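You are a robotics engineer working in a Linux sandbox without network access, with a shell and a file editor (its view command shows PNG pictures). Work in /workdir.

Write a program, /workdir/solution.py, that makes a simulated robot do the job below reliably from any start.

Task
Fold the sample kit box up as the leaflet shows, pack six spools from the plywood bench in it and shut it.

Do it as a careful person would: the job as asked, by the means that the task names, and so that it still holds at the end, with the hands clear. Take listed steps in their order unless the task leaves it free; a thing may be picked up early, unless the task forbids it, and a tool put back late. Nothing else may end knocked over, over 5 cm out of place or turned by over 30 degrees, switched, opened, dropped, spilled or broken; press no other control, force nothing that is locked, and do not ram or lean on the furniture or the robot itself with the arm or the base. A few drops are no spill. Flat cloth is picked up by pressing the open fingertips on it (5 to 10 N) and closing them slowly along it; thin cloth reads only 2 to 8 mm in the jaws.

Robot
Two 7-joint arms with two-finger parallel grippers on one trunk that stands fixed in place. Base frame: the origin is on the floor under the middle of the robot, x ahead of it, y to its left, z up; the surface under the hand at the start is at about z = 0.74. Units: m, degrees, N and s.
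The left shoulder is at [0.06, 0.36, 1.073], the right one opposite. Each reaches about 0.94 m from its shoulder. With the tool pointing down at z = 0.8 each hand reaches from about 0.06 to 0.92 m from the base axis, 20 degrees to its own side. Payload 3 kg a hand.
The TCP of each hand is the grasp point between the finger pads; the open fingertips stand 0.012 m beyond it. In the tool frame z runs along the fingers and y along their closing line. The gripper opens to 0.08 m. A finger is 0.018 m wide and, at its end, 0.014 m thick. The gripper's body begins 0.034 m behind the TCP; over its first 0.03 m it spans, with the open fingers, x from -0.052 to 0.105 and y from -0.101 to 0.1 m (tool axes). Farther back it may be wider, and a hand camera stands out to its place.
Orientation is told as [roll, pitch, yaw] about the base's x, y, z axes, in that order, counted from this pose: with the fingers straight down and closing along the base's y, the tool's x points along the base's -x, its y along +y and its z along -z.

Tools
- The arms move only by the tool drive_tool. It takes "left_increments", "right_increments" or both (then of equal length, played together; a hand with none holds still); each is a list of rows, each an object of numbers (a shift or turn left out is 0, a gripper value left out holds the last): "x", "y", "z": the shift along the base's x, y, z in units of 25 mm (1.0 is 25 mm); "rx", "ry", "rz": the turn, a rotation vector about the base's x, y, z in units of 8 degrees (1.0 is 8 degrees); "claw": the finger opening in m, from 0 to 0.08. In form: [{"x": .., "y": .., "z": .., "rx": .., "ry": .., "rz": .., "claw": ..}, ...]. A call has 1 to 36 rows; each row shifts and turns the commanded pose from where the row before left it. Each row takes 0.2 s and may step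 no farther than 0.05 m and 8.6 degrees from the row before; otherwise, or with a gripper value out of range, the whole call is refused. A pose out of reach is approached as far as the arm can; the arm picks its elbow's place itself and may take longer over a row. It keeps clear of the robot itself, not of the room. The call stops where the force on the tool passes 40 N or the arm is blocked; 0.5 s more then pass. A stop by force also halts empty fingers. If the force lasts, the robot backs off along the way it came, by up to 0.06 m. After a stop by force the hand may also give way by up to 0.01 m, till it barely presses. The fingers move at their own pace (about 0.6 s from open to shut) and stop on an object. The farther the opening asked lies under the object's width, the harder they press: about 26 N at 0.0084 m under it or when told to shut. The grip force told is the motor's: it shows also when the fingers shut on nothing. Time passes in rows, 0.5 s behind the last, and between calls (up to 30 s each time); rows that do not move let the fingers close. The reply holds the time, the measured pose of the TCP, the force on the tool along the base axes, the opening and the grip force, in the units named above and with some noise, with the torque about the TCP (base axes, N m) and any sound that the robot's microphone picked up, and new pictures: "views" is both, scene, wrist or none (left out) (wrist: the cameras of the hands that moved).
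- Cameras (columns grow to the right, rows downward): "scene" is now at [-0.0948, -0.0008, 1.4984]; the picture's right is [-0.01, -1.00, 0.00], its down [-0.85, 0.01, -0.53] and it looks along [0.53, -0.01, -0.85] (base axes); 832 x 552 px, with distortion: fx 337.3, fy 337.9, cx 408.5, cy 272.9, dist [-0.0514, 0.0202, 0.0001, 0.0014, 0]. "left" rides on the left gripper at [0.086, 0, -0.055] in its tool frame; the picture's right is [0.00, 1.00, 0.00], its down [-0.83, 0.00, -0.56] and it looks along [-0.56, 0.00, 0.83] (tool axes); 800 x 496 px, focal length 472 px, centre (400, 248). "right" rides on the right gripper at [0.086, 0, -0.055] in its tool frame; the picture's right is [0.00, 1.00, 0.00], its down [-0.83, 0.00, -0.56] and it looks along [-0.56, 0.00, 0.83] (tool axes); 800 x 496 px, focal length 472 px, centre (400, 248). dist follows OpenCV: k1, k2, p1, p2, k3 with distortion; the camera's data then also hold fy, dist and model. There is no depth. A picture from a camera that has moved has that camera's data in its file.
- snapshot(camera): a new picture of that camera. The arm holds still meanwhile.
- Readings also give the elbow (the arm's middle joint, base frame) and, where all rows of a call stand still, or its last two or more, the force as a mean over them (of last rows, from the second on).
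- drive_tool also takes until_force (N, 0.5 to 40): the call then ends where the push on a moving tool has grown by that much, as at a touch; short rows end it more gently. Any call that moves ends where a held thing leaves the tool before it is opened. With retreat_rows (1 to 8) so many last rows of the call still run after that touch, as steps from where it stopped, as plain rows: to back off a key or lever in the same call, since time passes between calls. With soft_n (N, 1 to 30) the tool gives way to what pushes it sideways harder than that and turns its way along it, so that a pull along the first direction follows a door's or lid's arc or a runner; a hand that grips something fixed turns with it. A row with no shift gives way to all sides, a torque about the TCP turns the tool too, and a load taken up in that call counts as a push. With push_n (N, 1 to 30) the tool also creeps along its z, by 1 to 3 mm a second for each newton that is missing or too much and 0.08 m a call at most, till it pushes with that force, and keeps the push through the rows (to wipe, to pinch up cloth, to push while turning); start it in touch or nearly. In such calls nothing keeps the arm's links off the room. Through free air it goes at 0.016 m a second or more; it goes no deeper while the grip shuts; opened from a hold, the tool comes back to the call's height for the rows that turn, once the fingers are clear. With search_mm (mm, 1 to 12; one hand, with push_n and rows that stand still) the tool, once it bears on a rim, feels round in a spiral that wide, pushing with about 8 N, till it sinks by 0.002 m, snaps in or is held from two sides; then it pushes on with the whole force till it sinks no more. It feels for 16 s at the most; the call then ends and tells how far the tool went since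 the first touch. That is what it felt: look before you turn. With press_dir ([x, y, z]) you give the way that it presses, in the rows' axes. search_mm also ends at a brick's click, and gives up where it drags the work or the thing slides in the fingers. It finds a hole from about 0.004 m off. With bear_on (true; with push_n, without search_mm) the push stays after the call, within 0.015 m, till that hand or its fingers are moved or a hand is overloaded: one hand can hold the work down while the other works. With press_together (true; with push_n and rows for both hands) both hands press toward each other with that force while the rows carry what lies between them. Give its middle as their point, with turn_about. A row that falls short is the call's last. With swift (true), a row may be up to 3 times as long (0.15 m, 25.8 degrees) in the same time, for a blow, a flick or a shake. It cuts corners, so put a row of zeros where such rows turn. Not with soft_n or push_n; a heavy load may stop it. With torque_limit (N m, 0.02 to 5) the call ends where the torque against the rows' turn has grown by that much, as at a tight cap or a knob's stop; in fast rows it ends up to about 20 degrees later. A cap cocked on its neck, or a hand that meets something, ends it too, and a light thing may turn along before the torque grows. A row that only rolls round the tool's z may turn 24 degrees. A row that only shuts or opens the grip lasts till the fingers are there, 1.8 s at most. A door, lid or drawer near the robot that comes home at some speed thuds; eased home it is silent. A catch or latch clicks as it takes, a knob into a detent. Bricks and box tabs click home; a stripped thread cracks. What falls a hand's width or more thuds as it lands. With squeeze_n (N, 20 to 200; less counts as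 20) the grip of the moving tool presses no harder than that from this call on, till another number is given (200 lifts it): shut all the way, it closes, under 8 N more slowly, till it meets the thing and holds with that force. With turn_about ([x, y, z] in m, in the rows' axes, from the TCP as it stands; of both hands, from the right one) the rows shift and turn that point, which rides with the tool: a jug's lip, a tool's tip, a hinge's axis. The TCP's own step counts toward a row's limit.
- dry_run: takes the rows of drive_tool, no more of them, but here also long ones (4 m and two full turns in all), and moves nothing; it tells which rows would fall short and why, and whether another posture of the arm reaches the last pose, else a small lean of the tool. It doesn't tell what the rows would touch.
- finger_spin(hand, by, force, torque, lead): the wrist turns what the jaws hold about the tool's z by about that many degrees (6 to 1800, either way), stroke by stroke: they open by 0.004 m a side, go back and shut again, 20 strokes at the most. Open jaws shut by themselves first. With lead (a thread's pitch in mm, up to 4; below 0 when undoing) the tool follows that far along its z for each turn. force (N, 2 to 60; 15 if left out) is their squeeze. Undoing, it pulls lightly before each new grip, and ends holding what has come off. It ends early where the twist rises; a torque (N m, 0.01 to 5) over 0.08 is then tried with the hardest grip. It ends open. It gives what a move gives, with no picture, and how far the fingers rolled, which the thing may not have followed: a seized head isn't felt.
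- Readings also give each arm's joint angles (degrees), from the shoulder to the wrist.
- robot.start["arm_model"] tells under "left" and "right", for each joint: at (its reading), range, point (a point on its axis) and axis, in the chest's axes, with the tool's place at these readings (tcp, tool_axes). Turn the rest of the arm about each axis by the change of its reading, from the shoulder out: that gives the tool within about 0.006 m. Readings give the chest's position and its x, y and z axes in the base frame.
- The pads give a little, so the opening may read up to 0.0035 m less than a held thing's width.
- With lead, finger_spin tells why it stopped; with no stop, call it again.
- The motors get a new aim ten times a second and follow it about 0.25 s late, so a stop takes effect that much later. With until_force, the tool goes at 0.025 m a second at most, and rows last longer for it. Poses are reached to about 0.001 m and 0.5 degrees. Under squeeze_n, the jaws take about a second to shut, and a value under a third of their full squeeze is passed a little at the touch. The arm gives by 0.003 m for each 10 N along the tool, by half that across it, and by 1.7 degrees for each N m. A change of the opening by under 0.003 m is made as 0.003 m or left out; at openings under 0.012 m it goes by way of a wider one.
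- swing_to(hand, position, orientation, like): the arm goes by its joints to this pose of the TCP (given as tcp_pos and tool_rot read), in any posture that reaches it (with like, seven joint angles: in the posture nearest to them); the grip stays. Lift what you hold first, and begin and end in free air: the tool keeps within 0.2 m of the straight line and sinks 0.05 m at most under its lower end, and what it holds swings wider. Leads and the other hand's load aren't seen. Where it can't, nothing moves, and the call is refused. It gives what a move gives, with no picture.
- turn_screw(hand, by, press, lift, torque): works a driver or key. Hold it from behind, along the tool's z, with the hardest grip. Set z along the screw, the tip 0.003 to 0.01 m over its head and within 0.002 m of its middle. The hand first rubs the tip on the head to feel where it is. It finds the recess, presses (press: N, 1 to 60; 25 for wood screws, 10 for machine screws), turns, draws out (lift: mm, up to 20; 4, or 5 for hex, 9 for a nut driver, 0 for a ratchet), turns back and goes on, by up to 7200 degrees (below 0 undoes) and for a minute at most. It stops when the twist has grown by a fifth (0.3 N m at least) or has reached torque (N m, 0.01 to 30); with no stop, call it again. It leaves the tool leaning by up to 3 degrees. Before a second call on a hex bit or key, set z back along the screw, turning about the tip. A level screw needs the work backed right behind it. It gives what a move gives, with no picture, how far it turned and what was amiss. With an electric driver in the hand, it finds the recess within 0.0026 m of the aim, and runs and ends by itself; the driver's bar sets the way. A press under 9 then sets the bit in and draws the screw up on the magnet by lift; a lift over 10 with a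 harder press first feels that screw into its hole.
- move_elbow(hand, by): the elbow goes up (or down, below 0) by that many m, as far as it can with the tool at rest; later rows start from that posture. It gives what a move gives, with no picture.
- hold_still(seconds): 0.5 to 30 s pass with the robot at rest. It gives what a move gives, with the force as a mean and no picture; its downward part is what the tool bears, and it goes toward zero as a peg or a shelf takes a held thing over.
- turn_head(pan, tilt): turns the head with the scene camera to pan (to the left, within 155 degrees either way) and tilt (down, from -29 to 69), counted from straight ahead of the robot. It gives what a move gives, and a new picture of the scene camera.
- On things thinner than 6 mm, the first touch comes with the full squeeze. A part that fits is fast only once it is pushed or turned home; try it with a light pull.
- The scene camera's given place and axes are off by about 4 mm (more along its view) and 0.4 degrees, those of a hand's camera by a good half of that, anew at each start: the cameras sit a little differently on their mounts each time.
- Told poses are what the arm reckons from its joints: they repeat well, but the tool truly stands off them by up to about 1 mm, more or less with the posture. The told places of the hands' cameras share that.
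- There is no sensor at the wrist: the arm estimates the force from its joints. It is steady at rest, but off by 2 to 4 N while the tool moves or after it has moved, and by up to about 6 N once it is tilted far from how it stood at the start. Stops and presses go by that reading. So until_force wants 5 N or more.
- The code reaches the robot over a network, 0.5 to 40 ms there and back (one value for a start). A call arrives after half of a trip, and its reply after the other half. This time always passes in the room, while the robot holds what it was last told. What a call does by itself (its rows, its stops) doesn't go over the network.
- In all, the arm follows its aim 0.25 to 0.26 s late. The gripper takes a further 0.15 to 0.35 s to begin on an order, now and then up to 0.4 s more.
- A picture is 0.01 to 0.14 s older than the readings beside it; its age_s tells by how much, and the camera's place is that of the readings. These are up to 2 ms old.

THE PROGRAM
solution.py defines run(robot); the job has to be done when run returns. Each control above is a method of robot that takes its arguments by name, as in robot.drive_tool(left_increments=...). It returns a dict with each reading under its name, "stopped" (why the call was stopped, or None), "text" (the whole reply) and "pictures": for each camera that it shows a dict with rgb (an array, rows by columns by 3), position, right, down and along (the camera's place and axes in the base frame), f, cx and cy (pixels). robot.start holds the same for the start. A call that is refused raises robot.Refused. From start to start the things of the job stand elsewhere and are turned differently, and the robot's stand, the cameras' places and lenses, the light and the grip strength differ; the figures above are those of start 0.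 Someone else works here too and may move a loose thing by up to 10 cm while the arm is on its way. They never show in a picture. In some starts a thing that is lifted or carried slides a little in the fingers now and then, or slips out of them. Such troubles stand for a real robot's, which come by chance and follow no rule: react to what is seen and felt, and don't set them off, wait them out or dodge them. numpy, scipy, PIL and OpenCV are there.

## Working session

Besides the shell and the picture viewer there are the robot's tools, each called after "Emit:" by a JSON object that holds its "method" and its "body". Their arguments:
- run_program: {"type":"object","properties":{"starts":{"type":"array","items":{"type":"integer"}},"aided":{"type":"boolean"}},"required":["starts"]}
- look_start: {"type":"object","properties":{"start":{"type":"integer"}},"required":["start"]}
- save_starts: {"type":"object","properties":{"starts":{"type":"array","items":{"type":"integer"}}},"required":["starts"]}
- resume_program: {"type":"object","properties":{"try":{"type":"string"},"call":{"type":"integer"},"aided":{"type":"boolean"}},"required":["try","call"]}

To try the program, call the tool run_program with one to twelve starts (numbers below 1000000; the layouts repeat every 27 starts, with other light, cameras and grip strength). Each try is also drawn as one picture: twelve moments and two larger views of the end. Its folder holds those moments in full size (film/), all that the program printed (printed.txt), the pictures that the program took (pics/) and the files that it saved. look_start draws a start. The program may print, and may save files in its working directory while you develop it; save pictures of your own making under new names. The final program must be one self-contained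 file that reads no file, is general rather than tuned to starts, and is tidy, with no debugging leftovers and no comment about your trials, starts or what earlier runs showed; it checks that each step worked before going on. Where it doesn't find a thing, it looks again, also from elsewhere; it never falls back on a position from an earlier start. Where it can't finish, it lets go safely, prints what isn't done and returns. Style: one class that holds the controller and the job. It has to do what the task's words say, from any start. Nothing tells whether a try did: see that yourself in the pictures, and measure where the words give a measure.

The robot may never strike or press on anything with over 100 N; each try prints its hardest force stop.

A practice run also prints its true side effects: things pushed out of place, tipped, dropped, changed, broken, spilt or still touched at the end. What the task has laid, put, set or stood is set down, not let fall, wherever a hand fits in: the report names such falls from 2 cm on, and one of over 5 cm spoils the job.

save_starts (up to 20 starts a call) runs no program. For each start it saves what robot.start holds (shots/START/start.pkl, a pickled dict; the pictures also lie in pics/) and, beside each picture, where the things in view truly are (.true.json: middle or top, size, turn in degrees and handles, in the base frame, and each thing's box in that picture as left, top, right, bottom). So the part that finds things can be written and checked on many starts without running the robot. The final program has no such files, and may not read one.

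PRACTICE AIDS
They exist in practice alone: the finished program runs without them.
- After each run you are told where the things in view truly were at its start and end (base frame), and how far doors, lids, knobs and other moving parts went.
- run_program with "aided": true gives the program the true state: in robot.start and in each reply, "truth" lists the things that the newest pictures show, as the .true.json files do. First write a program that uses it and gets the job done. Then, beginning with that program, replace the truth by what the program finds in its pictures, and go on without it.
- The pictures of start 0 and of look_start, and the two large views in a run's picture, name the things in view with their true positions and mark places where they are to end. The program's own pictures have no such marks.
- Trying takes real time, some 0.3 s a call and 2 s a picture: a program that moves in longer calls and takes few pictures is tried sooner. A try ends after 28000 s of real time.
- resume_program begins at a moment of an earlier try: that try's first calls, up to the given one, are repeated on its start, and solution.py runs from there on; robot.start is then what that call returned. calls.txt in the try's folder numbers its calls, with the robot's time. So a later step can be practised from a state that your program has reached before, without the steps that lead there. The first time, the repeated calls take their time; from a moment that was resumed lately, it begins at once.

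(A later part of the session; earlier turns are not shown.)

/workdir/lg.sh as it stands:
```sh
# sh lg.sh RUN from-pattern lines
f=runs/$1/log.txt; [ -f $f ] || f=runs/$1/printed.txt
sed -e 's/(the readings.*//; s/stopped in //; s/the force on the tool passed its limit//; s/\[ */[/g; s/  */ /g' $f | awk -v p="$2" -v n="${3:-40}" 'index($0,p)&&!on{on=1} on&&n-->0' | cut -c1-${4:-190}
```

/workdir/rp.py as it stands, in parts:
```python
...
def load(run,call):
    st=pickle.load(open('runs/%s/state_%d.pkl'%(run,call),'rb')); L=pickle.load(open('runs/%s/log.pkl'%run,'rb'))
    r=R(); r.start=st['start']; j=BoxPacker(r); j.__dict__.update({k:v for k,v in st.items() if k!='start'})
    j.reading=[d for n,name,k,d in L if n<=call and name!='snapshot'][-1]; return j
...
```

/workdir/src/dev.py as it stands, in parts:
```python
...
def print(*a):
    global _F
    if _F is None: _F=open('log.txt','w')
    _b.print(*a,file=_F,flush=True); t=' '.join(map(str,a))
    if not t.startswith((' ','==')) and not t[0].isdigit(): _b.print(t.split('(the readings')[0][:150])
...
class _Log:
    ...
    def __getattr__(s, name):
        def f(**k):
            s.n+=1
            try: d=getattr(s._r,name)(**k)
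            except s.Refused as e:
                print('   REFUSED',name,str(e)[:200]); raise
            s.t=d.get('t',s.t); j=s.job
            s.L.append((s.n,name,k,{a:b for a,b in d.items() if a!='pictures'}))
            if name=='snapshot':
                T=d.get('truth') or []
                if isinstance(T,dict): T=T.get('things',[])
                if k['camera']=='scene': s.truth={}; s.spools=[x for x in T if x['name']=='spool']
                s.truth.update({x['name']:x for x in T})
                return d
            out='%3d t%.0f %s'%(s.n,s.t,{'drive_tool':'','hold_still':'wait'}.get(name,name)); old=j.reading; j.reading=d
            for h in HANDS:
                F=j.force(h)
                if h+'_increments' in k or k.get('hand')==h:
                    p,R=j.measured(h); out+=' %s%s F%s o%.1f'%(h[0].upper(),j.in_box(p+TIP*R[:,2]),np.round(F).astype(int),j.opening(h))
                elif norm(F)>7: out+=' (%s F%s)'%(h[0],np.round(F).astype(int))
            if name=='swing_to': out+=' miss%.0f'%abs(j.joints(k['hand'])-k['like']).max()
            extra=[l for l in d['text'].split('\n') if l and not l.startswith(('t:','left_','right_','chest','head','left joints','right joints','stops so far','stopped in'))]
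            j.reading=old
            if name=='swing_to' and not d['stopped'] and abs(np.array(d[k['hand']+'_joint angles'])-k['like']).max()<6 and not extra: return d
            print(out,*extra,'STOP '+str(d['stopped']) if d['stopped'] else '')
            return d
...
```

```bash
cd /workdir && for s in 14 15 16 17 18 19 20 21 22 23 24 25; do echo "--- $s"; grep -v "^ \|^[0-9]\|^==" runs/060_start$s/log.txt | cut -c1-170; grep "STOP" runs/060_start$s/log.txt | grep -v "push on\|has grown\|touch" | sed -e 's/(the readings.*//; s/stopped in //; s/\[ */[/g; s/  */ /g' | cut -c1-200; done; ls runs/060_start23 runs/060_start23/film | head -40
```

```text
--- 14
rolling the front in: the pictures do not show the box as it should be
folding the flap: stopped in row 2 (left hand): the force on the tool passed its limit at 40 N (the readings are from after the stop); the commanded pose is now the measu
While carrying a spool: stopped in row 12 (right hand): the held thing left the tool; the commanded pose is now the measured one
packing spool 5: the spool has slipped out of the grip
The box is folded, packed and shut.
end call 509 t922 cpu86
 20 t17 L[0.1 20.1 3.3] F[2 0 1] o0.0 STOP row 15 (left hand): the force on the tool changed by as much as was asked; the commanded pose now lies on the row's line, as far along as the tool got
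269 t491 L[-28.6 12.2 4.1] F[1 -1 0] o69.8 STOP row 2 (left hand): the force on the tool passed its limit at 40 N 
352 t654 R[27.1 -51.9 14. ] F[1 1 0] o42.9 STOP row 10 (right hand): the force on the tool changed by as much as was asked; the commanded pose now lies on the row's line, as far along as the tool got
374 t690 L[-22.7 51.9 14.6] F[1 1 0] o42.9 STOP row 10 (left hand): the force on the tool changed by as much as was asked; the commanded pose now lies on the row's line, as far along as the tool got
396 t725 R[-23.4 -51.2 13.7] F[-1 0 2] o43.0 STOP row 10 (right hand): the force on the tool changed by as much as was asked; the commanded pose now lies on the row's line, as far along as the tool go
415 t756 L[27.1 51.7 14.3] F[1 1 0] o42.9 STOP row 10 (left hand): the force on the tool changed by as much as was asked; the commanded pose now lies on the row's line, as far along as the tool got
431 t784 R[-8.4 -150.7 60.2] F[1 1 2] o0.0 STOP row 12 (right hand): the held thing left the tool; the commanded pose is now the measured one
453 t820 R[-22.7 0. 14.4] F[1 0 2] o42.7 STOP row 10 (right hand): the force on the tool changed by as much as was asked; the commanded pose now lies on the row's line, as far along as the tool got
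472 t851 L[26.6 -0.5 14. ] F[1 1 2] o42.9 STOP row 10 (left hand): the force on the tool changed by as much as was asked; the commanded pose now lies on the row's line, as far along as the tool got
--- 15
While carrying a spool: stopped in row 9 (right hand): the held thing left the tool; the commanded pose is now the measured one
packing spool 2: the spool has slipped out of the grip
While carrying a spool: stopped in row 4 (left hand): the held thing left the tool; the commanded pose is now the measured one
packing spool 4: the spool has slipped out of the grip
The box is folded, packed and shut.
end call 467 t837 cpu88
 20 t16 L[-0.2 19.4 3.9] F[1 2 3] o0.0 STOP row 15 (left hand): the force on the tool changed by as much as was asked; the commanded pose now lies on the row's line, as far along as the tool got
 58 t86 R[0.1 -152.7 -0.5] F[-1 2 2] o0.0 STOP row 4 (right hand): the force on the tool passed its limit at 40 N 
202 t371 L[67.7 75.4 96.5] F[4 4 6] o11.5 (r F[0 5 5]) STOP row 3 (left hand): the held thing left the tool; the commanded pose is now the measured one
258 t486 R[67.1 -74.7 96.8] F[-2 2 1] o8.5 STOP row 3 (right hand): the held thing left the tool; the commanded pose is now the measured one
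259 t487 L[-28.8 12.7 3.8] F[1 1 4] o69.7 STOP row 3 (right hand): the held thing left the tool; the commanded pose is now the measured one
287 t534 R[-22.9 -52.1 14.2] F[0 2 2] o42.8 STOP row 10 (right hand): the force on the tool changed by as much as was asked; the commanded pose now lies on the row's line, as far along as the tool got
305 t563 R[36.1 -201. 60.7] F[3 4 1] o27.4 STOP row 9 (right hand): the held thing left the tool; the commanded pose is now the measured one
325 t597 L[-23.2 51.4 14.2] F[2 2 3] o43.0 STOP row 10 (left hand): the force on the tool changed by as much as was asked; the commanded pose now lies on the row's line, as far along as the tool got
348 t632 R[26.9 -51.3 14. ] F[1 2 3] o42.8 STOP row 10 (right hand): the force on the tool changed by as much as was asked; the commanded pose now lies on the row's line, as far along as the tool got
369 t664 L[72.4 230. 59.8] F[1 1 2] o0.0 STOP row 4 (left hand): the held thing left the tool; the commanded pose is now the measured one
390 t703 L[26.7 51.3 14.4] F[2 2 4] o42.8 STOP row 10 (left hand): the force on the tool changed by as much as was asked; the commanded pose now lies on the row's line, as far along as the tool got
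410 t737 L[27.6 -0.2 14.2] F[1 2 3] o43.0 STOP row 10 (left hand): the force on the tool changed by as much as was asked; the commanded pose now lies on the row's line, as far along as the tool got
430 t769 R[-22.8 0.3 14.3] F[2 1 2] o42.8 STOP row 10 (right hand): the force on the tool changed by as much as was asked; the commanded pose now lies on the row's line, as far along as the tool got
--- 16
While carrying a spool: stopped in row 9 (left hand): the held thing left the tool; the commanded pose is now the measured one
packing spool 3: the spool has slipped out of the grip
While carrying a spool: stopped in row 4 (left hand): the held thing left the tool; the commanded pose is now the measured one
packing spool 4: the spool has slipped out of the grip
While carrying a spool: stopped in row 4 (left hand): the held thing left the tool; the commanded pose is now the measured one
packing spool 6: the spool has slipped out of the grip
The box is folded, packed and shut.
end call 489 t885 cpu89
 20 t17 L[0.1 19.6 3.4] F[1 -2 1] o0.0 STOP row 15 (left hand): the force on the tool changed by as much as was asked; the commanded pose now lies on the row's line, as far along as the tool got
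142 t251 L[-180.7 50.3 -0.5] F[0 -3 1] o9.2 R[51. -7.2 6.8] F[3 0 4] o29.7 STOP row 21 (left hand): the force on the tool passed its limit at 40 N 
146 t258 L[-175.6 49.9 -0.5] F[0 0 -1] o0.0 STOP row 4 (left hand): the force on the tool passed its limit at 40 N 
211 t381 L[67.6 74.5 96.7] F[1 0 4] o8.9 STOP row 3 (left hand): the held thing left the tool; the commanded pose is now the measured one
212 t382 R[-28.7 -12.6 4.3] F[0 -1 3] o70.0 STOP row 4 (left hand): the held thing left the tool; the commanded pose is now the measured one
215 t387 L[66. 74.1 97. ] F[1 0 2] o7.3 STOP row 4 (left hand): the held thing left the tool; the commanded pose is now the measured one
270 t508 R[66.5 -73.4 96. ] F[0 -2 6] o8.3 STOP row 4 (right hand): the held thing left the tool; the commanded pose is now the measured one
298 t562 R[26.9 -52.6 14.2] F[0 -1 1] o42.9 STOP row 10 (right hand): the force on the tool changed by as much as was asked; the commanded pose now lies on the row's line, as far along as the tool got
323 t602 R[-22.6 -53.5 14.5] F[-1 -3 3] o42.6 STOP row 10 (right hand): the force on the tool changed by as much as was asked; the commanded pose now lies on the row's line, as far along as the tool g
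342 t632 L[-25.2 136.4 59.7] F[0 -2 2] o3.6 STOP row 9 (left hand): the held thing left the tool; the commanded pose is now the measured one
361 t665 L[27.3 52.2 14.3] F[2 -1 0] o42.9 STOP row 10 (left hand): the force on the tool changed by as much as was asked; the commanded pose now lies on the row's line, as far along as the tool got
377 t690 L[98.6 247.7 60.5] F[0 -1 0] o33.0 STOP row 4 (left hand): the held thing left the tool; the commanded pose is now the measured one
396 t724 L[-22. 52.7 14.7] F[0 -1 1] o42.6 STOP row 10 (left hand): the force on the tool changed by as much as was asked; the commanded pose now lies on the row's line, as far along as the tool got
416 t758 R[28.2 -0.9 14.3] F[0 0 2] o42.9 STOP row 10 (right hand): the force on the tool changed by as much as was asked; the commanded pose now lies on the row's line, as far along as the tool got
433 t786 L[115.8 266.1 60.2] F[0 -2 0] o0.0 STOP row 4 (left hand): the held thing left the tool; the commanded pose is now the measured one
452 t817 L[-23.7 -0. 13.7] F[1 1 0] o43.2 STOP row 10 (left hand): the force on the tool changed by as much as was asked; the commanded pose now lies on the row's line, as far along as the tool got
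--- 17
packing spool 3: a pose was out of reach
The box is folded, packed and shut.
end call 422 t813 cpu85
 20 t18 L[-0. 19.7 2.9] F[0 0 0] o0.0 STOP row 15 (left hand): the force on the tool changed by as much as was asked; the commanded pose now lies on the row's line, as far along as the tool got
194 t377 R[66.4 -74.4 96.5] F[0 0 4] o8.8 STOP row 3 (right hand): the held thing left the tool; the commanded pose is now the measured one
195 t378 L[-28.8 12. 4.4] F[-1 0 1] o69.5 STOP row 2 (right hand): the held thing left the tool; the commanded pose is now the measured one
251 t498 L[65.7 73.6 96.2] F[2 5 3] o15.6 STOP row 25 (left hand): the held thing left the tool; the commanded pose is now the measured one
254 t502 L[66.7 72.9 96.1] F[2 4 2] o12.3 STOP row 2 (left hand): the held thing left the tool; the commanded pose is now the measured one
255 t503 R[-29.6 -12.4 4.3] F[2 0 1] o70.0 STOP row 2 (left hand): the held thing left the tool; the commanded pose is now the measured one
281 t552 R[-23. -52.4 14.4] F[1 -1 0] o42.9 STOP row 10 (right hand): the force on the tool changed by as much as was asked; the commanded pose now lies on the row's line, as far along as the tool got
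300 t585 L[-22. 52.1 13.8] F[0 -1 1] o42.9 STOP row 10 (left hand): the force on the tool changed by as much as was asked; the commanded pose now lies on the row's line, as far along as the tool got
331 t646 L[27.2 51.6 14.1] F[0 0 0] o42.9 STOP row 10 (left hand): the force on the tool changed by as much as was asked; the commanded pose now lies on the row's line, as far along as the tool got
350 t682 L[28.1 -52.5 13.8] F[0 -1 1] o42.9 STOP row 10 (left hand): the force on the tool changed by as much as was asked; the commanded pose now lies on the row's line, as far along as the tool got
369 t714 R[-23.4 0.7 14.5] F[1 0 2] o42.9 STOP row 10 (right hand): the force on the tool changed by as much as was asked; the commanded pose now lies on the row's line, as far along as the tool got
388 t746 L[27.3 -0.3 13.7] F[1 -1 -1] o42.9 STOP row 10 (left hand): the force on the tool changed by as much as was asked; the commanded pose now lies on the row's line, as far along as the tool got
--- 18
packing spool 6: a pose was out of reach
The box is folded, packed and shut.
end call 430 t818 cpu83
 20 t18 L[0.4 20.7 3.4] F[0 2 4] o0.0 STOP row 15 (left hand): the force on the tool changed by as much as was asked; the commanded pose now lies on the row's line, as far along as the tool got
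259 t498 R[65.4 -72.5 96.3] F[2 -2 -2] o16.6 STOP row 25 (right hand): the held thing left the tool; the commanded pose is now the measured one
285 t548 L[-22.5 52.3 15. ] F[-1 2 1] o42.8 STOP row 10 (left hand): the force on the tool changed by as much as was asked; the commanded pose now lies on the row's line, as far along as the tool got
305 t583 R[-22.7 -52.3 13.7] F[-1 -1 2] o43.0 STOP row 10 (right hand): the force on the tool changed by as much as was asked; the commanded pose now lies on the row's line, as far along as the tool g
324 t614 L[26.7 51.9 14.8] F[1 2 1] o42.8 STOP row 10 (left hand): the force on the tool changed by as much as was asked; the commanded pose now lies on the row's line, as far along as the tool got
343 t646 R[27.3 -51.8 14.3] F[-1 -1 2] o43.0 STOP row 10 (right hand): the force on the tool changed by as much as was asked; the commanded pose now lies on the row's line, as far along as the tool go
365 t682 L[-22.8 -0.8 14.3] F[-1 0 3] o43.0 STOP row 10 (left hand): the force on the tool changed by as much as was asked; the commanded pose now lies on the row's line, as far along as the tool got
395 t748 L[27.7 -0.5 14. ] F[0 2 3] o43.0 STOP row 10 (left hand): the force on the tool changed by as much as was asked; the commanded pose now lies on the row's line, as far along as the tool got
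--- 19
While carrying a spool: stopped in row 4 (left hand): the held thing left the tool; the commanded pose is now the measured one
packing spool 5: the spool has slipped out of the grip
The box is folded, packed and shut.
end call 445 t799 cpu81
 20 t16 L[0.1 19.4 3.4] F[-2 1 3] o0.0 STOP row 15 (left hand): the force on the tool changed by as much as was asked; the commanded pose now lies on the row's line, as far along as the tool got
137 t244 L[-181.8 50.4 -0.3] F[-2 0 1] o6.8 R[50.9 -8.3 6.7] F[-1 0 2] o29.6 STOP row 22 (left hand): the force on the tool passed its limit at 40 N 
138 t246 L[-180.9 50.8 -0.3] F[-3 0 2] o0.0 R[50.7 -8. 6.6] F[0 -1 3] o29.6 STOP row 7 (left hand): the force on the tool passed its limit at 40 N 
154 t279 L[-63.2 50.9 14.1] F[-1 -1 2] o8.7 STOP row 1 (left hand): the force on the tool passed its limit at 40 N 
260 t494 R[65.9 -73.2 97. ] F[-4 1 2] o11.8 STOP row 2 (right hand): the held thing left the tool; the commanded pose is now the measured one
261 t495 L[-28.1 12.4 3.9] F[-1 1 3] o69.9 STOP row 2 (right hand): the held thing left the tool; the commanded pose is now the measured one
290 t546 L[27.8 52. 14. ] F[-1 -1 3] o42.6 STOP row 10 (left hand): the force on the tool changed by as much as was asked; the commanded pose now lies on the row's line, as far along as the tool got
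312 t578 R[26.8 -52. 13.9] F[0 -1 1] o42.9 STOP row 10 (right hand): the force on the tool changed by as much as was asked; the commanded pose now lies on the row's line, as far along as the tool got
337 t616 L[-22.8 52.4 14.2] F[0 -1 3] o42.6 STOP row 10 (left hand): the force on the tool changed by as much as was asked; the commanded pose now lies on the row's line, as far along as the tool got
356 t646 R[-22.8 -51.6 14.4] F[0 0 2] o42.6 STOP row 10 (right hand): the force on the tool changed by as much as was asked; the commanded pose now lies on the row's line, as far along as the tool got
372 t670 L[-80.2 205.4 59.6] F[0 0 1] o0.0 STOP row 4 (left hand): the held thing left the tool; the commanded pose is now the measured one
391 t702 L[27.8 0.2 14.5] F[0 0 1] o42.6 STOP row 10 (left hand): the force on the tool changed by as much as was asked; the commanded pose now lies on the row's line, as far along as the tool got
410 t734 R[-23.5 0.8 13.9] F[1 -1 1] o42.9 STOP row 10 (right hand): the force on the tool changed by as much as was asked; the commanded pose now lies on the row's line, as far along as the tool got
--- 20
The box is folded, packed and shut.
end call 469 t878 cpu79
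 20 t17 L[-0.3 20. 3.5] F[-4 -2 0] o0.0 STOP row 13 (left hand): the force on the tool changed by as much as was asked; the commanded pose now lies on the row's line, as far along as the tool got
145 t256 L[-182.4 49.6 0.7] F[-5 1 1] o0.4 R[50.2 -8.2 7. ] F[1 1 3] o29.6 STOP row 20 (left hand): the force on the tool passed its limit at 40 N 
157 t287 L[-59.2 49.9 11.7] F[-2 2 0] o27.2 STOP row 12 (left hand): the held thing left the tool; the commanded pose is now the measured one
212 t383 L[62.1 83. 96. ] F[0 3 -6] o29.6 STOP row 22 (right hand): the force on the tool passed its limit at 40 N 
239 t443 L[65.7 74.1 96.2] F[-1 4 -5] o16.4 STOP row 16 (left hand): the held thing left the tool; the commanded pose is now the measured one
295 t569 R[65.3 -73.5 97.5] F[1 -5 2] o16.8 STOP row 25 (right hand): the held thing left the tool; the commanded pose is now the measured one
327 t624 R[-22.8 -53. 14.3] F[2 -1 2] o43.2 STOP row 10 (right hand): the force on the tool changed by as much as was asked; the commanded pose now lies on the row's line, as far along as the tool got
346 t657 R[26.7 -51.9 14.5] F[1 0 3] o42.8 STOP row 10 (right hand): the force on the tool changed by as much as was asked; the commanded pose now lies on the row's line, as far along as the tool got
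368 t692 L[26.9 53.5 14.3] F[-2 2 1] o43.2 STOP row 10 (left hand): the force on the tool changed by as much as was asked; the commanded pose now lies on the row's line, as far along as the tool got
387 t730 R[-23.7 52. 15.1] F[2 -2 2] o42.8 STOP row 10 (right hand): the force on the tool changed by as much as was asked; the commanded pose now lies on the row's line, as far along as the tool got
409 t767 R[27.8 0.4 14.2] F[1 -1 1] o42.8 STOP row 10 (right hand): the force on the tool changed by as much as was asked; the commanded pose now lies on the row's line, as far along as the tool got
434 t808 L[-23.4 0.1 14.5] F[-2 0 1] o42.8 STOP row 10 (left hand): the force on the tool changed by as much as was asked; the commanded pose now lies on the row's line, as far along as the tool got
--- 21
The box is folded, packed and shut.
end call 437 t807 cpu76
 20 t17 L[-0.2 20. 3.1] F[0 1 0] o0.0 STOP row 15 (left hand): the force on the tool changed by as much as was asked; the commanded pose now lies on the row's line, as far along as the tool got
204 t378 L[66.2 73.7 97. ] F[3 5 2] o16.6 STOP row 25 (left hand): the held thing left the tool; the commanded pose is now the measured one
205 t379 (l F[3 6 2]) R[-28.9 -12.9 4.3] F[0 -1 2] o69.6 STOP row 2 (left hand): the held thing left the tool; the commanded pose is now the measured one
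264 t507 R[65.2 -73.8 97. ] F[-6 -3 1] o15.2 STOP row 25 (right hand): the held thing left the tool; the commanded pose is now the measured one
293 t558 L[-23.5 51.8 14.1] F[0 1 1] o42.9 STOP row 10 (left hand): the force on the tool changed by as much as was asked; the commanded pose now lies on the row's line, as far along as the tool got
315 t593 R[27.6 -52.2 14.7] F[2 -1 0] o42.9 STOP row 10 (right hand): the force on the tool changed by as much as was asked; the commanded pose now lies on the row's line, as far along as the tool got
340 t634 R[-23.1 -51.8 13.9] F[0 -3 0] o42.9 STOP row 10 (right hand): the force on the tool changed by as much as was asked; the commanded pose now lies on the row's line, as far along as the tool go
359 t665 L[27.3 51.2 14.2] F[1 1 1] o42.9 STOP row 10 (left hand): the force on the tool changed by as much as was asked; the commanded pose now lies on the row's line, as far along as the tool got
379 t697 L[-23.2 0. 14.4] F[0 0 0] o42.9 STOP row 10 (left hand): the force on the tool changed by as much as was asked; the commanded pose now lies on the row's line, as far along as the tool got
398 t732 R[27.4 0.6 14.7] F[0 -3 1] o42.9 STOP row 10 (right hand): the force on the tool changed by as much as was asked; the commanded pose now lies on the row's line, as far along as the tool got
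--- 22
packing spool 3: the spool is not in the grip
The box is folded, packed and shut.
end call 430 t815 cpu86
 20 t17 L[-0.1 20. 3.5] F[0 -1 2] o0.0 STOP row 15 (left hand): the force on the tool changed by as much as was asked; the commanded pose now lies on the row's line, as far along as the tool got
 57 t86 L[-0.1 49.9 4.4] F[-1 -1 0] o49.9 R[-0.2 -154.8 0.7] F[-3 -2 1] o8.5 STOP row 23 (right hand): the force on the tool passed its limit at 40 N 
273 t534 R[-22.5 -51.9 13.8] F[-1 0 3] o43.0 STOP row 10 (right hand): the force on the tool changed by as much as was asked; the commanded pose now lies on the row's line, as far along as the tool go
292 t568 L[26.8 51.8 13.7] F[0 -2 2] o43.0 STOP row 10 (left hand): the force on the tool changed by as much as was asked; the commanded pose now lies on the row's line, as far along as the tool got
332 t636 R[27. -52.3 14.1] F[-1 -2 1] o43.0 STOP row 10 (right hand): the force on the tool changed by as much as was asked; the commanded pose now lies on the row's line, as far along as the tool got
354 t674 L[-23. 51.5 13.9] F[-1 -1 2] o43.0 STOP row 10 (left hand): the force on the tool changed by as much as was asked; the commanded pose now lies on the row's line, as far along as the tool got
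376 t712 R[-22.9 -0.1 14.2] F[-1 1 2] o43.0 STOP row 10 (right hand): the force on the tool changed by as much as was asked; the commanded pose now lies on the row's line, as far along as the tool got
395 t747 L[27.1 -0.4 13.9] F[-2 -2 1] o43.0 STOP row 10 (left hand): the force on the tool changed by as much as was asked; the commanded pose now lies on the row's line, as far along as the tool got
--- 23
The box is folded, packed and shut.
end call 442 t827 cpu78
 20 t16 L[-0.2 20.3 3.1] F[0 -2 4] o0.0 STOP row 14 (left hand): the force on the tool changed by as much as was asked; the commanded pose now lies on the row's line, as far along as the tool got
222 t414 L[65.8 73.1 96.7] F[2 0 1] o12.4 STOP row 3 (left hand): the held thing left the tool; the commanded pose is now the measured one
223 t416 R[-29.3 -12.7 3.8] F[1 -1 0] o70.0 STOP row 3 (left hand): the held thing left the tool; the commanded pose is now the measured one
224 t416 L[65.9 73.2 96.9] F[1 0 2] o16.1 STOP row 1 (left hand): the held thing left the tool; the commanded pose is now the measured one
228 t422 L[64.9 72.3 97.1] F[0 0 2] o8.7 STOP row 3 (left hand): the held thing left the tool; the commanded pose is now the measured one
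300 t582 L[27.1 51.8 14.2] F[-2 -1 2] o43.1 STOP row 10 (left hand): the force on the tool changed by as much as was asked; the commanded pose now lies on the row's line, as far along as the tool got
320 t617 L[-22.9 52. 13.9] F[-2 -1 3] o43.1 STOP row 10 (left hand): the force on the tool changed by as much as was asked; the commanded pose now lies on the row's line, as far along as the tool got
342 t652 R[-23.2 -52. 14. ] F[1 -1 1] o43.1 STOP row 10 (right hand): the force on the tool changed by as much as was asked; the commanded pose now lies on the row's line, as far along as the tool got
361 t685 R[27.7 -52.5 14. ] F[1 0 0] o43.2 STOP row 10 (right hand): the force on the tool changed by as much as was asked; the commanded pose now lies on the row's line, as far along as the tool got
383 t721 L[-22.4 0. 14.5] F[-1 -3 3] o43.0 STOP row 10 (left hand): the force on the tool changed by as much as was asked; the commanded pose now lies on the row's line, as far along as the tool got
405 t757 R[27.7 -0.3 14.8] F[-1 2 0] o43.1 STOP row 10 (right hand): the force on the tool changed by as much as was asked; the commanded pose now lies on the row's line, as far along as the tool got
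--- 24
The box is folded, packed and shut.
end call 420 t777 cpu73
 20 t17 L[0.6 19.7 3.4] F[0 -3 1] o0.0 STOP row 14 (left hand): the force on the tool changed by as much as was asked; the commanded pose now lies on the row's line, as far along as the tool got
203 t375 R[65.2 -73.2 97.2] F[2 -2 1] o8.1 STOP row 3 (right hand): the held thing left the tool; the commanded pose is now the measured one
275 t530 L[26.4 52. 14. ] F[2 1 2] o42.7 STOP row 10 (left hand): the force on the tool changed by as much as was asked; the commanded pose now lies on the row's line, as far along as the tool got
297 t566 R[-22.8 -52.8 13.8] F[0 0 1] o42.9 STOP row 10 (right hand): the force on the tool changed by as much as was asked; the commanded pose now lies on the row's line, as far along as the tool got
316 t598 R[26.9 -51.6 14.3] F[0 1 1] o42.9 STOP row 10 (right hand): the force on the tool changed by as much as was asked; the commanded pose now lies on the row's line, as far along as the tool got
341 t637 L[-23.2 51.4 13.9] F[2 -1 2] o42.9 STOP row 10 (left hand): the force on the tool changed by as much as was asked; the commanded pose now lies on the row's line, as far along as the tool got
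360 t669 L[27.6 0.3 13.9] F[1 -1 2] o42.9 STOP row 10 (left hand): the force on the tool changed by as much as was asked; the commanded pose now lies on the row's line, as far along as the tool got
380 t703 R[-22.8 -0.6 14.4] F[0 0 2] o42.9 STOP row 10 (right hand): the force on the tool changed by as much as was asked; the commanded pose now lies on the row's line, as far along as the tool got
--- 25
packing spool 2: the spool is not in the grip
The box is folded, packed and shut.
end call 439 t824 cpu84
 20 t17 L[-0.3 19.7 3.4] F[-1 0 0] o0.0 STOP row 15 (left hand): the force on the tool changed by as much as was asked; the commanded pose now lies on the row's line, as far along as the tool got
 58 t88 R[-0.2 -153.2 -0.1] F[0 -3 -1] o5.9 STOP row 5 (right hand): the force on the tool passed its limit at 40 N 
156 t292 L[-61.1 50.3 15.2] F[-3 0 0] o9.0 STOP row 2 (left hand): the force on the tool passed its limit at 40 N 
259 t503 L[66.4 73.8 96.3] F[-2 -1 0] o6.4 STOP row 3 (left hand): the held thing left the tool; the commanded pose is now the measured one
283 t551 L[27.3 52.4 13.9] F[-1 -1 0] o42.6 STOP row 10 (left hand): the force on the tool changed by as much as was asked; the commanded pose now lies on the row's line, as far along as the tool got
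323 t622 R[-23. -51.9 13.4] F[2 -1 1] o42.8 STOP row 10 (right hand): the force on the tool changed by as much as was asked; the commanded pose now lies on the row's line, as far along as the tool got
342 t653 R[27.7 -52.6 14. ] F[0 -2 2] o42.6 STOP row 10 (right hand): the force on the tool changed by as much as was asked; the commanded pose now lies on the row's line, as far along as the tool got
364 t691 L[-23.5 51.7 14. ] F[-2 0 -1] o42.8 STOP row 10 (left hand): the force on the tool changed by as much as was asked; the commanded pose now lies on the row's line, as far along as the tool got
383 t722 R[-23.1 -0.5 13.8] F[2 -1 0] o42.6 STOP row 10 (right hand): the force on the tool changed by as much as was asked; the commanded pose now lies on the row's line, as far along as the tool got
402 t755 L[27.4 0.3 14.1] F[-1 0 0] o42.6 STOP row 10 (left hand): the force on the tool changed by as much as was asked; the commanded pose now lies on the row's line, as far along as the tool got
runs/060_start23:
calls.txt
film
film.png
log.pkl
log.txt
pics
printed.txt
solution.py
state_104.pkl
state_130.pkl
state_167.pkl
state_209.pkl
state_22.pkl
state_241.pkl
state_267.pkl
state_289.pkl
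state_308.pkl
state_328.pkl
state_350.pkl
state_372.pkl
state_391.pkl
state_416.pkl
state_442.pkl
state_52.pkl
state_78.pkl

runs/060_start23/film:
00_0s.png
01_42s.png
02_101s.png
03_162s.png
04_234s.png
05_376s.png
06_445s.png
07_551s.png
08_624s.png
09_698s.png
10_826s.png
11_827s.png
```

```bash
cd /workdir && for s in 23 25 19 24; do echo "--- $s"; sh lg.sh 060_start$s "== rolling" 50 170 | awk '/== raising/{exit} {print}' | tail -n 19; done
```

```text
--- 23
143 t256 L[-177.9 50.2 -0.2] F[-9 -1 2] o0.0 (r F[-2 -6 18]) 
144 t262 L[-124. 50.2 82. ] F[-6 1 7] o0.0 (r F[1 -4 17]) 
145 t264 L[-181.7 49.9 21.8] F[-2 -3 1] o0.0 (r F[1 -3 16]) 
 fit@148 ok*** 115/155 [453.1 57.7 740.4 -19.4] FW=21(?)[11/11]
149 t272 L[-62.5 50. 49.5] F[-6 -4 10] o38.6 (r F[2 -2 16]) 
150 t275 L[-63.3 50.6 40. ] F[0 0 15] o25.2 (r F[2 -2 16]) 
151 t277 L[-58. 50.4 38.7] F[-2 -2 7] o36.6 (r F[2 -2 16]) 
152 t280 L[-60.9 50.4 12.7] F[3 0 3] o28.5 (r F[2 -2 16]) 
153 t282 L[-65.9 51. 12. ] F[-12 0 6] o9.1 (r F[3 -2 15]) 
154 t286 L[-66. 50.7 8.2] F[-2 -2 26] o9.1 (r F[3 -2 15]) 
155 t290 L[-65.8 50.3 4.2] F[-2 -2 17] o9.2 (r F[3 -2 15]) 
156 t292 L[-66.5 50.4 57.5] F[-2 -2 -1] o26.2 (r F[3 -3 16]) 
157 t295 L[-64.1 45.3 48.3] F[-3 -2 17] o0.0 (r F[3 -1 16]) heard: click, click 
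158 t297 L[-63.5 45.3 47.6] F[-6 -3 30] o0.0 (r F[3 -1 15]) 
159 t299 L[-65.1 115.5 73.3] F[-1 -4 -1] o0.0 (r F[2 -3 17]) 
160 t300 R[51. -5.1 90.1] F[-1 -2 1] o29.6 
161 t302 L[-67.9 239.3 238.8] F[-1 -2 1] o0.0 R[93.6 -229.4 238.5] F[1 -1 -1] o29.6 
164 t307 L[-67.8 242. 238.1] F[-2 -3 1] o79.8 R[99.3 -229.1 238.3] F[-1 0 -2] o79.7 
 fit@167 ok 965/1051 [455.7 57.4 740.4 -20.3] FW=88(?)[150/155]
--- 25
147 t273 L[-121.9 50.1 82.4] F[-6 3 6] o0.0 (r F[-2 -4 22]) 
148 t276 L[-179.4 49.8 21.3] F[-2 -1 -1] o0.0 (r F[-2 -4 22]) 
 fit@151 ok*** 154/189 [384.9 -52.9 740.7 8.4] FW=20(?)[10/10]
152 t284 L[-60. 49.8 49.2] F[-5 -1 4] o39.8 (r F[-2 -4 22]) 
153 t287 L[-61.4 49.9 38.6] F[-2 1 9] o22.7 (r F[-1 -3 21]) 
154 t288 L[-57.1 50.7 37.5] F[-3 -1 2] o36.4 (r F[-1 -3 22]) 
155 t291 L[-59.5 49.8 13.7] F[1 -1 4] o28.0 (r F[-1 -2 21]) 
156 t292 L[-61.1 50.3 15.2] F[-3 0 0] o9.0 STOP row 2 (left hand): at 40 N 
157 t294 R[50.8 -4. 6. ] F[2 -5 22] o29.7 
158 t296 L[-61.5 50. 15.1] F[0 5 14] o9.0 (r F[2 -5 22]) 
159 t299 L[-61.4 48.5 10.1] F[-4 6 28] o9.2 (r F[3 -5 22]) heard: click, click 
160 t301 L[-61.9 48.3 56.7] F[-1 1 -1] o26.3 (r F[2 -6 22]) 
161 t304 L[-64.7 44.6 47.4] F[-2 5 18] o0.0 (r F[2 -5 22]) 
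162 t307 L[-64.4 44.5 47.1] F[-4 7 28] o0.0 (r F[3 -5 21]) 
163 t308 L[-65.9 114.6 71.9] F[-1 0 -1] o0.0 (r F[3 -6 22]) 
164 t310 R[50.5 -3.9 88.6] F[-2 -2 -1] o29.7 
165 t313 L[119.7 234.5 236.4] F[-2 1 -1] o0.0 R[42.4 -255.5 237.6] F[-2 -2 -1] o29.7 
169 t318 L[120.9 237.3 238. ] F[-1 1 -1] o79.5 R[48.2 -256.9 237.5] F[-1 -1 -2] o80.1 
 fit@172 ok 1070/1120 [391.3 -51.1 740.7 8.1] FW=89(?)[151/154]
--- 19
145 t260 L[-119.2 50.8 82.2] F[-7 1 6] o0.0 (r F[1 -3 20]) 
146 t263 L[-179.9 50.3 22. ] F[-2 -1 2] o0.0 (r F[1 -2 21]) 
 fit@149 ok*** 152/190 [476.3 20.2 740.7 -15.4] FW=21(?)[12/12]
150 t271 L[-61.1 50.5 49.2] F[-5 -2 6] o39.1 (r F[1 -2 20]) 
151 t274 L[-61.8 50.6 40.3] F[-1 -1 13] o22.4 (r F[2 -2 20]) 
152 t275 L[-57.2 49.7 38.8] F[-3 1 7] o36.1 (r F[2 -2 20]) 
153 t278 L[-60. 50.4 13.6] F[0 0 4] o26.6 (r F[2 -2 20]) 
154 t279 L[-63.2 50.9 14.1] F[-1 -1 2] o8.7 STOP row 1 (left hand): at 40 N 
155 t281 R[47.8 -4.4 6.3] F[-1 -2 24] o29.6 
156 t283 L[-63.2 50.8 14. ] F[-6 2 10] o8.7 (r F[0 -2 23]) 
157 t286 L[-63.1 50. 9. ] F[-4 3 26] o9.1 (r F[0 -1 23]) heard: click, click 
158 t288 L[-63.3 50. 57.3] F[0 0 1] o26.2 (r F[0 -3 24]) 
159 t291 L[-64. 44.7 47.7] F[-1 -2 19] o0.0 (r F[0 -1 23]) 
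160 t294 L[-63.7 44.7 47.2] F[-3 -1 31] o0.0 (r F[0 -1 22]) 
161 t295 L[-65.6 114.2 72.8] F[-1 -1 1] o0.0 (r F[0 -2 23]) 
162 t296 R[48.6 -4.1 89.3] F[-1 -1 2] o29.6 
163 t298 L[-72.7 239.7 237.9] F[-1 -2 2] o0.0 R[55.1 -238.8 238.5] F[0 0 3] o29.6 
166 t303 L[-73. 242.4 237.8] F[0 1 2] o79.8 R[60.5 -239.3 237.9] F[0 0 1] o80.2 
 fit@169 ok 1019/1057 [481.2 19.5 740.7 -16. ] FW=89(?)[172/176]
--- 24
140 t251 (l F[-1 4 22]) R[-177.4 -49.6 -0.4] F[-5 -1 1] o0.0 
141 t257 (l F[1 2 20]) R[-123.2 -49.6 81.7] F[-6 -2 7] o0.0 
142 t259 (l F[0 2 22]) R[-180.9 -49.6 21.9] F[1 2 0] o0.0 
 fit@145 ok*** 142/189 [456.7 -20. 740.7 23.6] FW=20(?)[11/11]
146 t267 (l F[1 1 20]) R[-61.3 -49.6 48.6] F[-3 0 6] o39.6 
147 t270 (l F[2 1 20]) R[-61.4 -50. 41.4] F[1 1 14] o23.8 
148 t271 (l F[2 0 19]) R[-57.5 -49.9 38.7] F[-2 0 6] o36.3 
149 t274 (l F[2 1 20]) R[-60.9 -50.4 12.7] F[2 0 6] o27.9 
150 t276 (l F[3 0 19]) R[-63.8 -50.8 13.2] F[-8 0 5] o15.8 
151 t278 (l F[3 0 19]) R[-67. -50.4 13.1] F[-7 -2 9] o9.0 
152 t282 (l F[4 0 19]) R[-67. -50.5 9.8] F[-7 -2 28] o9.2 heard: click, click 
153 t284 (l F[3 1 20]) R[-66.7 -49.9 57.8] F[0 0 -1] o26.4 
154 t288 (l F[3 1 19]) R[-63.4 -44.8 47.7] F[-1 -1 16] o0.0 
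155 t290 (l F[3 0 19]) R[-63.1 -44.9 46.7] F[-5 -1 27] o0.0 
156 t292 (l F[3 2 20]) R[-64.8 -114.6 72.8] F[-1 0 1] o0.0 
157 t293 L[50.6 4.7 90.3] F[1 -2 0] o29.7 
158 t295 L[105. 220.9 239.5] F[2 1 0] o29.7 R[-88.8 -234.3 238.1] F[-1 1 1] o0.0 
162 t301 L[111. 221. 237.9] F[1 -3 0] o79.6 R[-88.2 -237.1 238. ] F[-1 0 1] o79.6 
 fit@165 ok 979/1038 [458.3 -20.1 740.7 24.1] FW=88(?)[147/156]
```

```bash
cd /workdir && sh lg.sh 060_start14 "== rolling" 22 200; sh lg.sh 060_start17 "== packing spool 3" 26 260;  sh lg.sh 060_start18 "== packing spool 6" 22 260
```

```text
== rolling the front in (call 131, t234)
 roll_front['left', 0] merits[17]
134 t243 L[-182.2 49.9 80.4] F[1 -1 0] o0.0 R[50.1 -8.9 68.5] F[1 1 0] o30.1 
 fit@137 ok 206/249 [492.5 -74. 740.6 -1.6]
138 t249 L[-180.7 50. -0.4] F[0 2 5] o0.0 R[50.3 -7.8 5.9] F[-6 -5 21] o30.1 
139 t250 L[-181.1 50. -0.3] F[0 1 0] o0.0 (r F[-6 -4 21]) 
140 t252 L[-177.7 49.7 -0.4] F[-5 0 0] o0.0 (r F[-3 -2 20]) 
141 t252 L[-177.4 49.7 -0.4] F[-5 0 0] o0.0 (r F[-3 -2 19]) 
142 t253 L[-177. 49.9 -0.3] F[-7 1 1] o0.0 (r F[-2 -1 19]) 
143 t259 L[-122. 50. 82.8] F[-4 2 7] o0.0 (r F[1 0 18]) 
144 t261 L[-180.3 50.2 21.7] F[0 -1 0] o0.0 (r F[1 0 18]) 
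 fit@147 BAD*** 29/99 [501.8 -64.2 740.6 22.7] FW=13(?)[12/20]
rolling the front in: the pictures do not show the box as it should be
148 t266 L[-180.1 61. 72.8] F[2 -1 0] o9.9 (r F[1 -1 18]) 
149 t269 R[76.8 -8.1 51.9] F[1 0 1] o40.2 
150 t272 L[-7. 247.9 238.1] F[1 0 0] o9.9 R[1. -250.8 239.1] F[1 1 2] o40.2 
156 t280 L[-7.4 249.6 237.8] F[0 0 0] o80.0 R[6.6 -250.2 238.4] F[0 0 0] o80.0 
 fit@159 ok*** 1135/1217 [494.8 -80.5 740.6 -2.6] FW=20(?)[68/70] TOP=9(?)[5/6] IN=-7(?)[139/141]
 roll_front['left', 1] merits[17]
163 t290 L[-182.7 50.5 79.2] F[1 -2 -1] o0.0 R[49.7 -7.8 68.4] F[0 1 1] o30.1 
 fit@166 ok 227/241 [495.1 -80.2 740.6 -2.6]
167 t295 L[-181. 50. 22.1] F[0 -1 -1] o0.0 R[50.6 -8.2 6.1] F[-7 -4 22] o29.9 
== packing spool 3 (call 308, t596)
 move_spool['left', [335.0, -352.0, 764.0], [27.0, -52.0, 27.0], -45, -45, 0] merits[3, 3, -23, 18]
312 t611 L[-135.5 -130.6 107.7] F[0 -1 0] o58.1 R[-37.6 -319.1 238.5] F[1 0 0] o79.9 left hand out of reach, approached as far as the arm can: row 11 (row 11: the arm would meet the other arm; short by 0.027 m and 0.0 degrees) 
packing spool 3: a pose was out of reach
313 t615 L[-135.7 -131.6 160.6] F[1 -1 -1] o68.0 
314 t617 L[55.9 243.1 237.4] F[0 -1 -1] o68.0 R[-26.4 -249.8 238.1] F[1 -1 1] o79.9 
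315 t619 swing_to L[56.4 241.3 237.5] F[0 -1 0] o68.0 miss6 
317 t622 L[56.1 243.4 238.3] F[0 -1 -1] o80.1 R[-25.7 -249. 237.7] F[2 -1 0] o79.9 
 fit@320 ok*** 889/1024 [454.8 -175.9 740.2 9.4] BW=46(?)[43/59] LID=0(?)[71/80]
 move_spool['left', [555.0, 74.0, 764.0], [27.0, 52.0, 27.0], -135, -135, 0] merits[25]
323 t634 L[139.7 230.3 101. ] F[-1 0 1] o58.1 R[-37.6 -318.3 238.3] F[3 -1 1] o79.9 
325 t635 L[138.6 231.5 37.9] F[0 0 0] o58.1 
326 t637 L[138.9 231.4 11.4] F[1 -1 0] o58.1 
327 t638 L[138.7 231.5 11.3] F[1 -1 0] o42.9 
328 t642 L[-22.6 135.9 59.7] F[0 -1 -1] o42.9 
330 t644 L[26.5 52.2 60.1] F[0 0 0] o42.9 
331 t646 L[27.2 51.6 14.1] F[0 0 0] o42.9 STOP row 10 (left hand): the force on the tool changed by as much as was asked; the commanded pose now lies on the row's line, as far along as the tool got
332 t649 L[-21.9 52.6 124.9] F[1 -1 -1] o48.8 
333 t652 L[56. 244.3 237.5] F[1 -1 -2] o48.8 R[-25.4 -249.6 237.7] F[1 0 0] o79.9 
336 t657 L[55.5 243.8 237.6] F[0 -2 0] o79.9 R[-25.9 -249.7 238.3] F[0 0 1] o79.9 
 fit@339 ok*** 869/1022 [454.4 -176.2 740.2 9.4] BW=46(?)[44/59] LID=1(?)[72/80]
== packing spool 4 (call 339, t657)
340 t666 swing_to L[56.4 244. 237.5] F[0 -1 -1] o79.9 miss9 
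 move_spool['left', [334.0, -352.0, 764.0], [27.0, -52.0, 27.0], -45, -45, 0] merits[3, 3, -23, 18]
342 t670 L[-146.1 -153.4 100.2] F[1 0 0] o57.9 R[-37.1 -319. 238.2] F[1 1 2] o79.9 
344 t672 L[-144.8 -154.4 37.8] F[1 -1 -1] o57.9 
== packing spool 6 (call 373, t692)
 move_spool['left', [259.0, -328.0, 765.0], [27.0, 0.0, 27.0], -135, -135, 14] merits[-55, -55, -60, -82, 11, 11, 25]
376 t708 L[-44.9 -293.2 108.6] F[0 2 0] o58.0 R[158.2 -289.6 238. ] F[-1 -1 0] o79.8 left hand out of reach, approached as far as the arm can: row 14 (row 14: the arm would meet the other arm; short by 0.036 m and 0.0 degrees) 
packing spool 6: a pose was out of reach
377 t712 L[-53.8 -301.7 159. ] F[0 2 0] o68.1 
378 t715 L[21. 264.2 238.3] F[-2 1 -1] o68.1 R[140.8 -222.1 237.6] F[-1 -2 1] o79.8 
381 t720 L[19.6 263.1 238.2] F[-2 2 0] o80.0 R[141.1 -221.3 238.4] F[-2 -1 1] o79.8 
 fit@384 ok 963/1111 [387.4 -21.7 740.7 -14.1] BW=45(?)[52/57] LID=1(?)[74/80]
 move_spool['left', [259.0, -326.0, 765.0], [27.0, 0.0, 27.0], -45, -45, 0] merits[-55, -55, -60, -82, 14]
387 t735 L[-48.3 -325.8 101.6] F[-1 2 0] o58.0 R[158. -290.1 238. ] F[-1 -1 2] o79.8 
389 t737 L[-49.9 -326.9 38.5] F[0 1 1] o58.0 
390 t739 L[-50.5 -327. 11. ] F[-2 1 3] o58.0 
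391 t740 L[-50.4 -327.1 10.9] F[-1 1 3] o43.0 
392 t743 L[-22.8 -134.8 60. ] F[0 -1 1] o43.0 
394 t745 L[27.2 0.9 59.8] F[-2 1 -1] o43.0 
395 t748 L[27.7 -0.5 14. ] F[0 2 3] o43.0 STOP row 10 (left hand): the force on the tool changed by as much as was asked; the commanded pose now lies on the row's line, as far along as the tool got
396 t751 L[-22.6 1.4 124.1] F[-1 1 1] o49.0 
397 t753 L[18.7 263.2 237.6] F[0 0 0] o49.0 R[141.1 -221.8 238.1] F[-1 -2 0] o79.8 
400 t758 L[19.1 262.3 238.2] F[0 1 -1] o80.0 R[141.3 -221.9 238.3] F[-1 -1 1] o79.8 
 fit@403 ok 966/1116 [387.4 -21.9 740.7 -14.1] BW=45(?)[50/55] LID=1(?)[75/82]
== shutting the lid (call 403, t758)
404 t765 swing_to L[19.6 252.4 244. ] F[-3 2 1] o80.0 miss9 
```

```bash
cd /workdir && cat dv.py && grep -n "lifted" src/*.py && cat kk.sh && sed -n 1,60p k5.py
```

```text
"helpers: views of a dev run at a call number, with the robot masked as the program does"
import sys,json,pickle,glob,os,re
from job import *
from PIL import Image
np.set_printoptions(suppress=True,linewidth=220,precision=1)
def ab(n): return {'lid':'LID','flap':'FLAP','wall top':'TOP','inner wall':'IN','front wall':'FW','back wall':'BW','floor':'hd'}.get(n,''.join(w[0] for w in n.split()))
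class Replay:
    class Refused(Exception): pass
    def __init__(s,run):
        s.run=run; s.L=pickle.load(open('runs/%s/log.pkl'%run,'rb')); s.by={x[0]:x for x in s.L}
        s.states={int(re.findall(r'state_(\d+)',f)[0]):f for f in glob.glob('runs/%s/state_*.pkl'%run)}
        s.start=pickle.load(open(s.states[min(s.states)],'rb'))['start']
        pics=sorted((f[:-4] for f in os.listdir('runs/%s/pics'%run) if f.endswith('png') and not f.startswith('000')),key=lambda f:int(f.split('_')[0]))
        snaps=[x[0] for x in s.L if x[1]=='snapshot']; s.pic=dict(zip(snaps,pics[-len(snaps):]))
    def snapshot(s,camera):
        n=next(k for k in s.todo if s.by[k][2]['camera']==camera); f='runs/%s/pics/%s'%(s.run,s.pic[n]); assert camera in f
        d=json.load(open(f+'.json')); d['rgb']=np.array(Image.open(f+'.png').convert('RGB')); return {'pictures':{camera:d}}
    def job(s,call,state=None):
        "job as it stood at the group of snapshots that ends at call"
        j=BoxPacker(s); k=state or max(k for k in s.states if k<=max(call-1,min(s.states))); st=pickle.load(open(s.states[k],'rb')); j.__dict__.update({a:b for a,b in st.items() if a!='start'})
        s.todo=[]; n=call
        while n in s.by and s.by[n][1]=='snapshot': s.todo.append(n); n-=1
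        j.reading=s.by[n][3] if n in s.by else s.start
        s.truth={}
        for k in s.todo:
            T=s.by[k][3].get('truth') or []; s.truth.update({x['name']:x for x in T})
        return j
    def cams(s): return [s.by[k][2]['camera'] for k in s.todo[::-1]]
def draw(v,state,crop=None,k=1,hidden=True):
    im=np.clip(v['colours'],0,255).astype(np.uint8).copy()
    if hidden: im[v['hidden']>0]=im[v['hidden']>0]//2+np.array([60,0,0],np.uint8)
    im=cv2.resize(im,None,fx=k,fy=k,interpolation=cv2.INTER_CUBIC)
    if state is not None:
        ch,_=teal_borders(v,state); P=project(v,edge_points(state)[ch])[0]
        for p in P: cv2.circle(im,tuple(((p+0.5)*k-0.5).round().astype(int).tolist()),1,(255,255,0),-1)
    if crop: im=im[crop[1]*k:crop[3]*k,crop[0]*k:crop[2]*k]
    return im
def show(ims,W=1400):
    H=max(i.shape[0] for i in ims); im=np.concatenate([np.pad(i,((0,H-i.shape[0]),(0,4),(0,0))) for i in ims],1)
    if im.shape[1]>W: im=cv2.resize(im,None,fx=W/im.shape[1],fy=W/im.shape[1],interpolation=cv2.INTER_AREA)
    Image.fromarray(im).save('tmp/a.png')
src/4_ctl.py:166:    def lifted(self, hand, height):
src/5_job.py:50:        self.go({hand: self.lifted(hand, 70)})
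src/5_job.py:138:        self.go({holder: self.lifted(holder, 80)})
src/5_job.py:171:        self.go({holder: self.lifted(holder, 80)})
src/5_job.py:197:        self.go({holder: self.lifted(holder, 90)})
src/5_job.py:326:        self.go({OTHER[hand]: self.lifted(OTHER[hand], 90)})
src/5_job.py:396:        self.go({hand: self.lifted(hand, 70) + round_lid + [shifted(behind(0, 28, 0), u=10, z=45)]},
export OMP_NUM_THREADS=1; (python3 kin2.py 0 1 2 3 4 5 6 > tmp/ka.txt 2>&1 & python3 kin2.py 7 8 9 10 11 12 13 > tmp/kb.txt 2>&1; wait); cat tmp/ka.txt tmp/kb.txt | grep -v "^    [1][0-9] "| sed -E 's/^(.{70}).*( [0-9.]+s \|.*)$/\1...\2/; s/(\[.{24}).*\]/\1/' | cut -c1-200
from kin import *
rec=pickle.load(open('tmp/rec.pkl','rb'))
i=[k for k,e in enumerate(rec) if e==('label','wing2')][0]
replay(rec[i:],(0.398,-0.017,8),verbose=True)
print(A['left'].lim)
```

```bash
cd /workdir && cat tt.py; ls runs | tail -32 | tr '\n' ' '; cat > tmp/top.py <<'E'
import sys,pickle,glob
for r in sorted(glob.glob('runs/05[789]_start*')):
    try: L=pickle.load(open(r+'/log.pkl','rb'))
    except Exception as e: continue
    out=[]
    for n,name,k,d in L:
        T=d.get('truth') or []
        if name=='snapshot' and k['camera']=='scene':
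            t={x['name']:x for x in T}
            g=lambda s:t.get('sample kit box '+s,{}).get('now')
            if g('wall top') and g('wall top')>60: out.append('%d:%.0f/%.0f/%.0f'%(n,g('front wall') or -1,g('wall top'),g('inner wall') or -1))
    print(r[5:],' '.join(out[:4]+out[-2:]))
E
python3 tmp/top.py
```

```text
import pickle,sys
# python3 tt.py RUN call0 call1 : true crease angles per call (changes only)
run,a,b=sys.argv[1],int(sys.argv[2]),int(sys.argv[3])
L=pickle.load(open('/workdir/runs/%s/log.pkl'%run,'rb'))
ab=lambda n:{'lid':'LID','lid flap':'FLAP','wall top':'TOP','inner wall':'IN','front wall':'FW','back wall':'BW'}.get(n,''.join(w[0] for w in n.replace('lid ','').split()))
last={}
for n,name,k,d in L:
    if not a<=n<=b: continue
    T=d.get('truth') or []
    if isinstance(T,dict): T=T.get('things',[])
    D={ab(x['name'][15:]):x['now'] for x in T if x['name'].startswith('sample kit box ') and x.get('now') is not None}
    for x in T:
        if x['name']=='sample kit box': D.update(x=x['centre'][0]*1000,y=x['centre'][1]*1000,yaw=x['yaw']+90,tilt=x['tilt'])
    ch={k:v for k,v in D.items() if k not in last or abs(v-last[k])>=(1 if k in('x','y','yaw') else 1.5)}
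    last.update(ch)
    if ch: print(n,' '.join('%s=%.0f'%kv for kv in ch.items()))
054_start33 054_start34 054_start35 054_start36 054_start37 054_start39 054_start40 058_start33 058_start54 058_start56 058_start57 058_start58 058_start59 058_start61 058_start63 058_start64 058_start65 058_start66 058_start82 059_start61 060_start14 060_start15 060_start16 060_start17 060_start18 060_start19 060_start20 060_start21 060_start22 060_start23 060_start24 060_start25 058_start33 202:89/92/88 222:89/90/89 248:89/90/89 280:89/90/89 463:89/89/90 480:89/89/-1
058_start54 172:89/89/90 192:89/88/91 224:89/88/91 250:89/88/91 536:89/88/91 556:89/88/91
058_start56 187:-1/83/96 196:89/83/96 219:89/79/99 235:-1/79/-1 423:89/80/99 440:89/80/-1
058_start57 167:-1/88/91 172:89/88/91 186:-1/87/-1 195:89/87/92 428:89/87/92 446:89/87/-1
058_start58 168:-1/90/89 173:89/90/89 193:89/89/90 221:89/89/90 410:89/88/90 427:89/88/-1
058_start59 160:-1/88/-1 165:89/88/91 179:-1/86/-1 188:89/86/93 395:89/86/93 412:89/86/-1
058_start61 
058_start63 166:-1/90/-1 171:89/90/89 185:-1/89/90 191:89/89/90 422:89/88/92 439:89/88/-1
058_start64 165:-1/91/-1 170:89/91/88 193:89/89/90 218:89/89/90 467:89/89/90 473:89/89/90
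058_start65 170:89/92/87 193:89/90/89 215:89/90/89 241:89/90/89 511:89/90/89 531:89/90/89
058_start66 167:-1/92/-1 172:89/92/87 195:89/91/88 219:89/91/88 476:89/91/88 482:89/91/88
058_start82 165:-1/89/90 173:89/89/90 187:-1/87/-1 196:89/87/92 406:89/87/92 424:89/87/-1
059_start61 167:-1/89/90 167:-1/89/90
```

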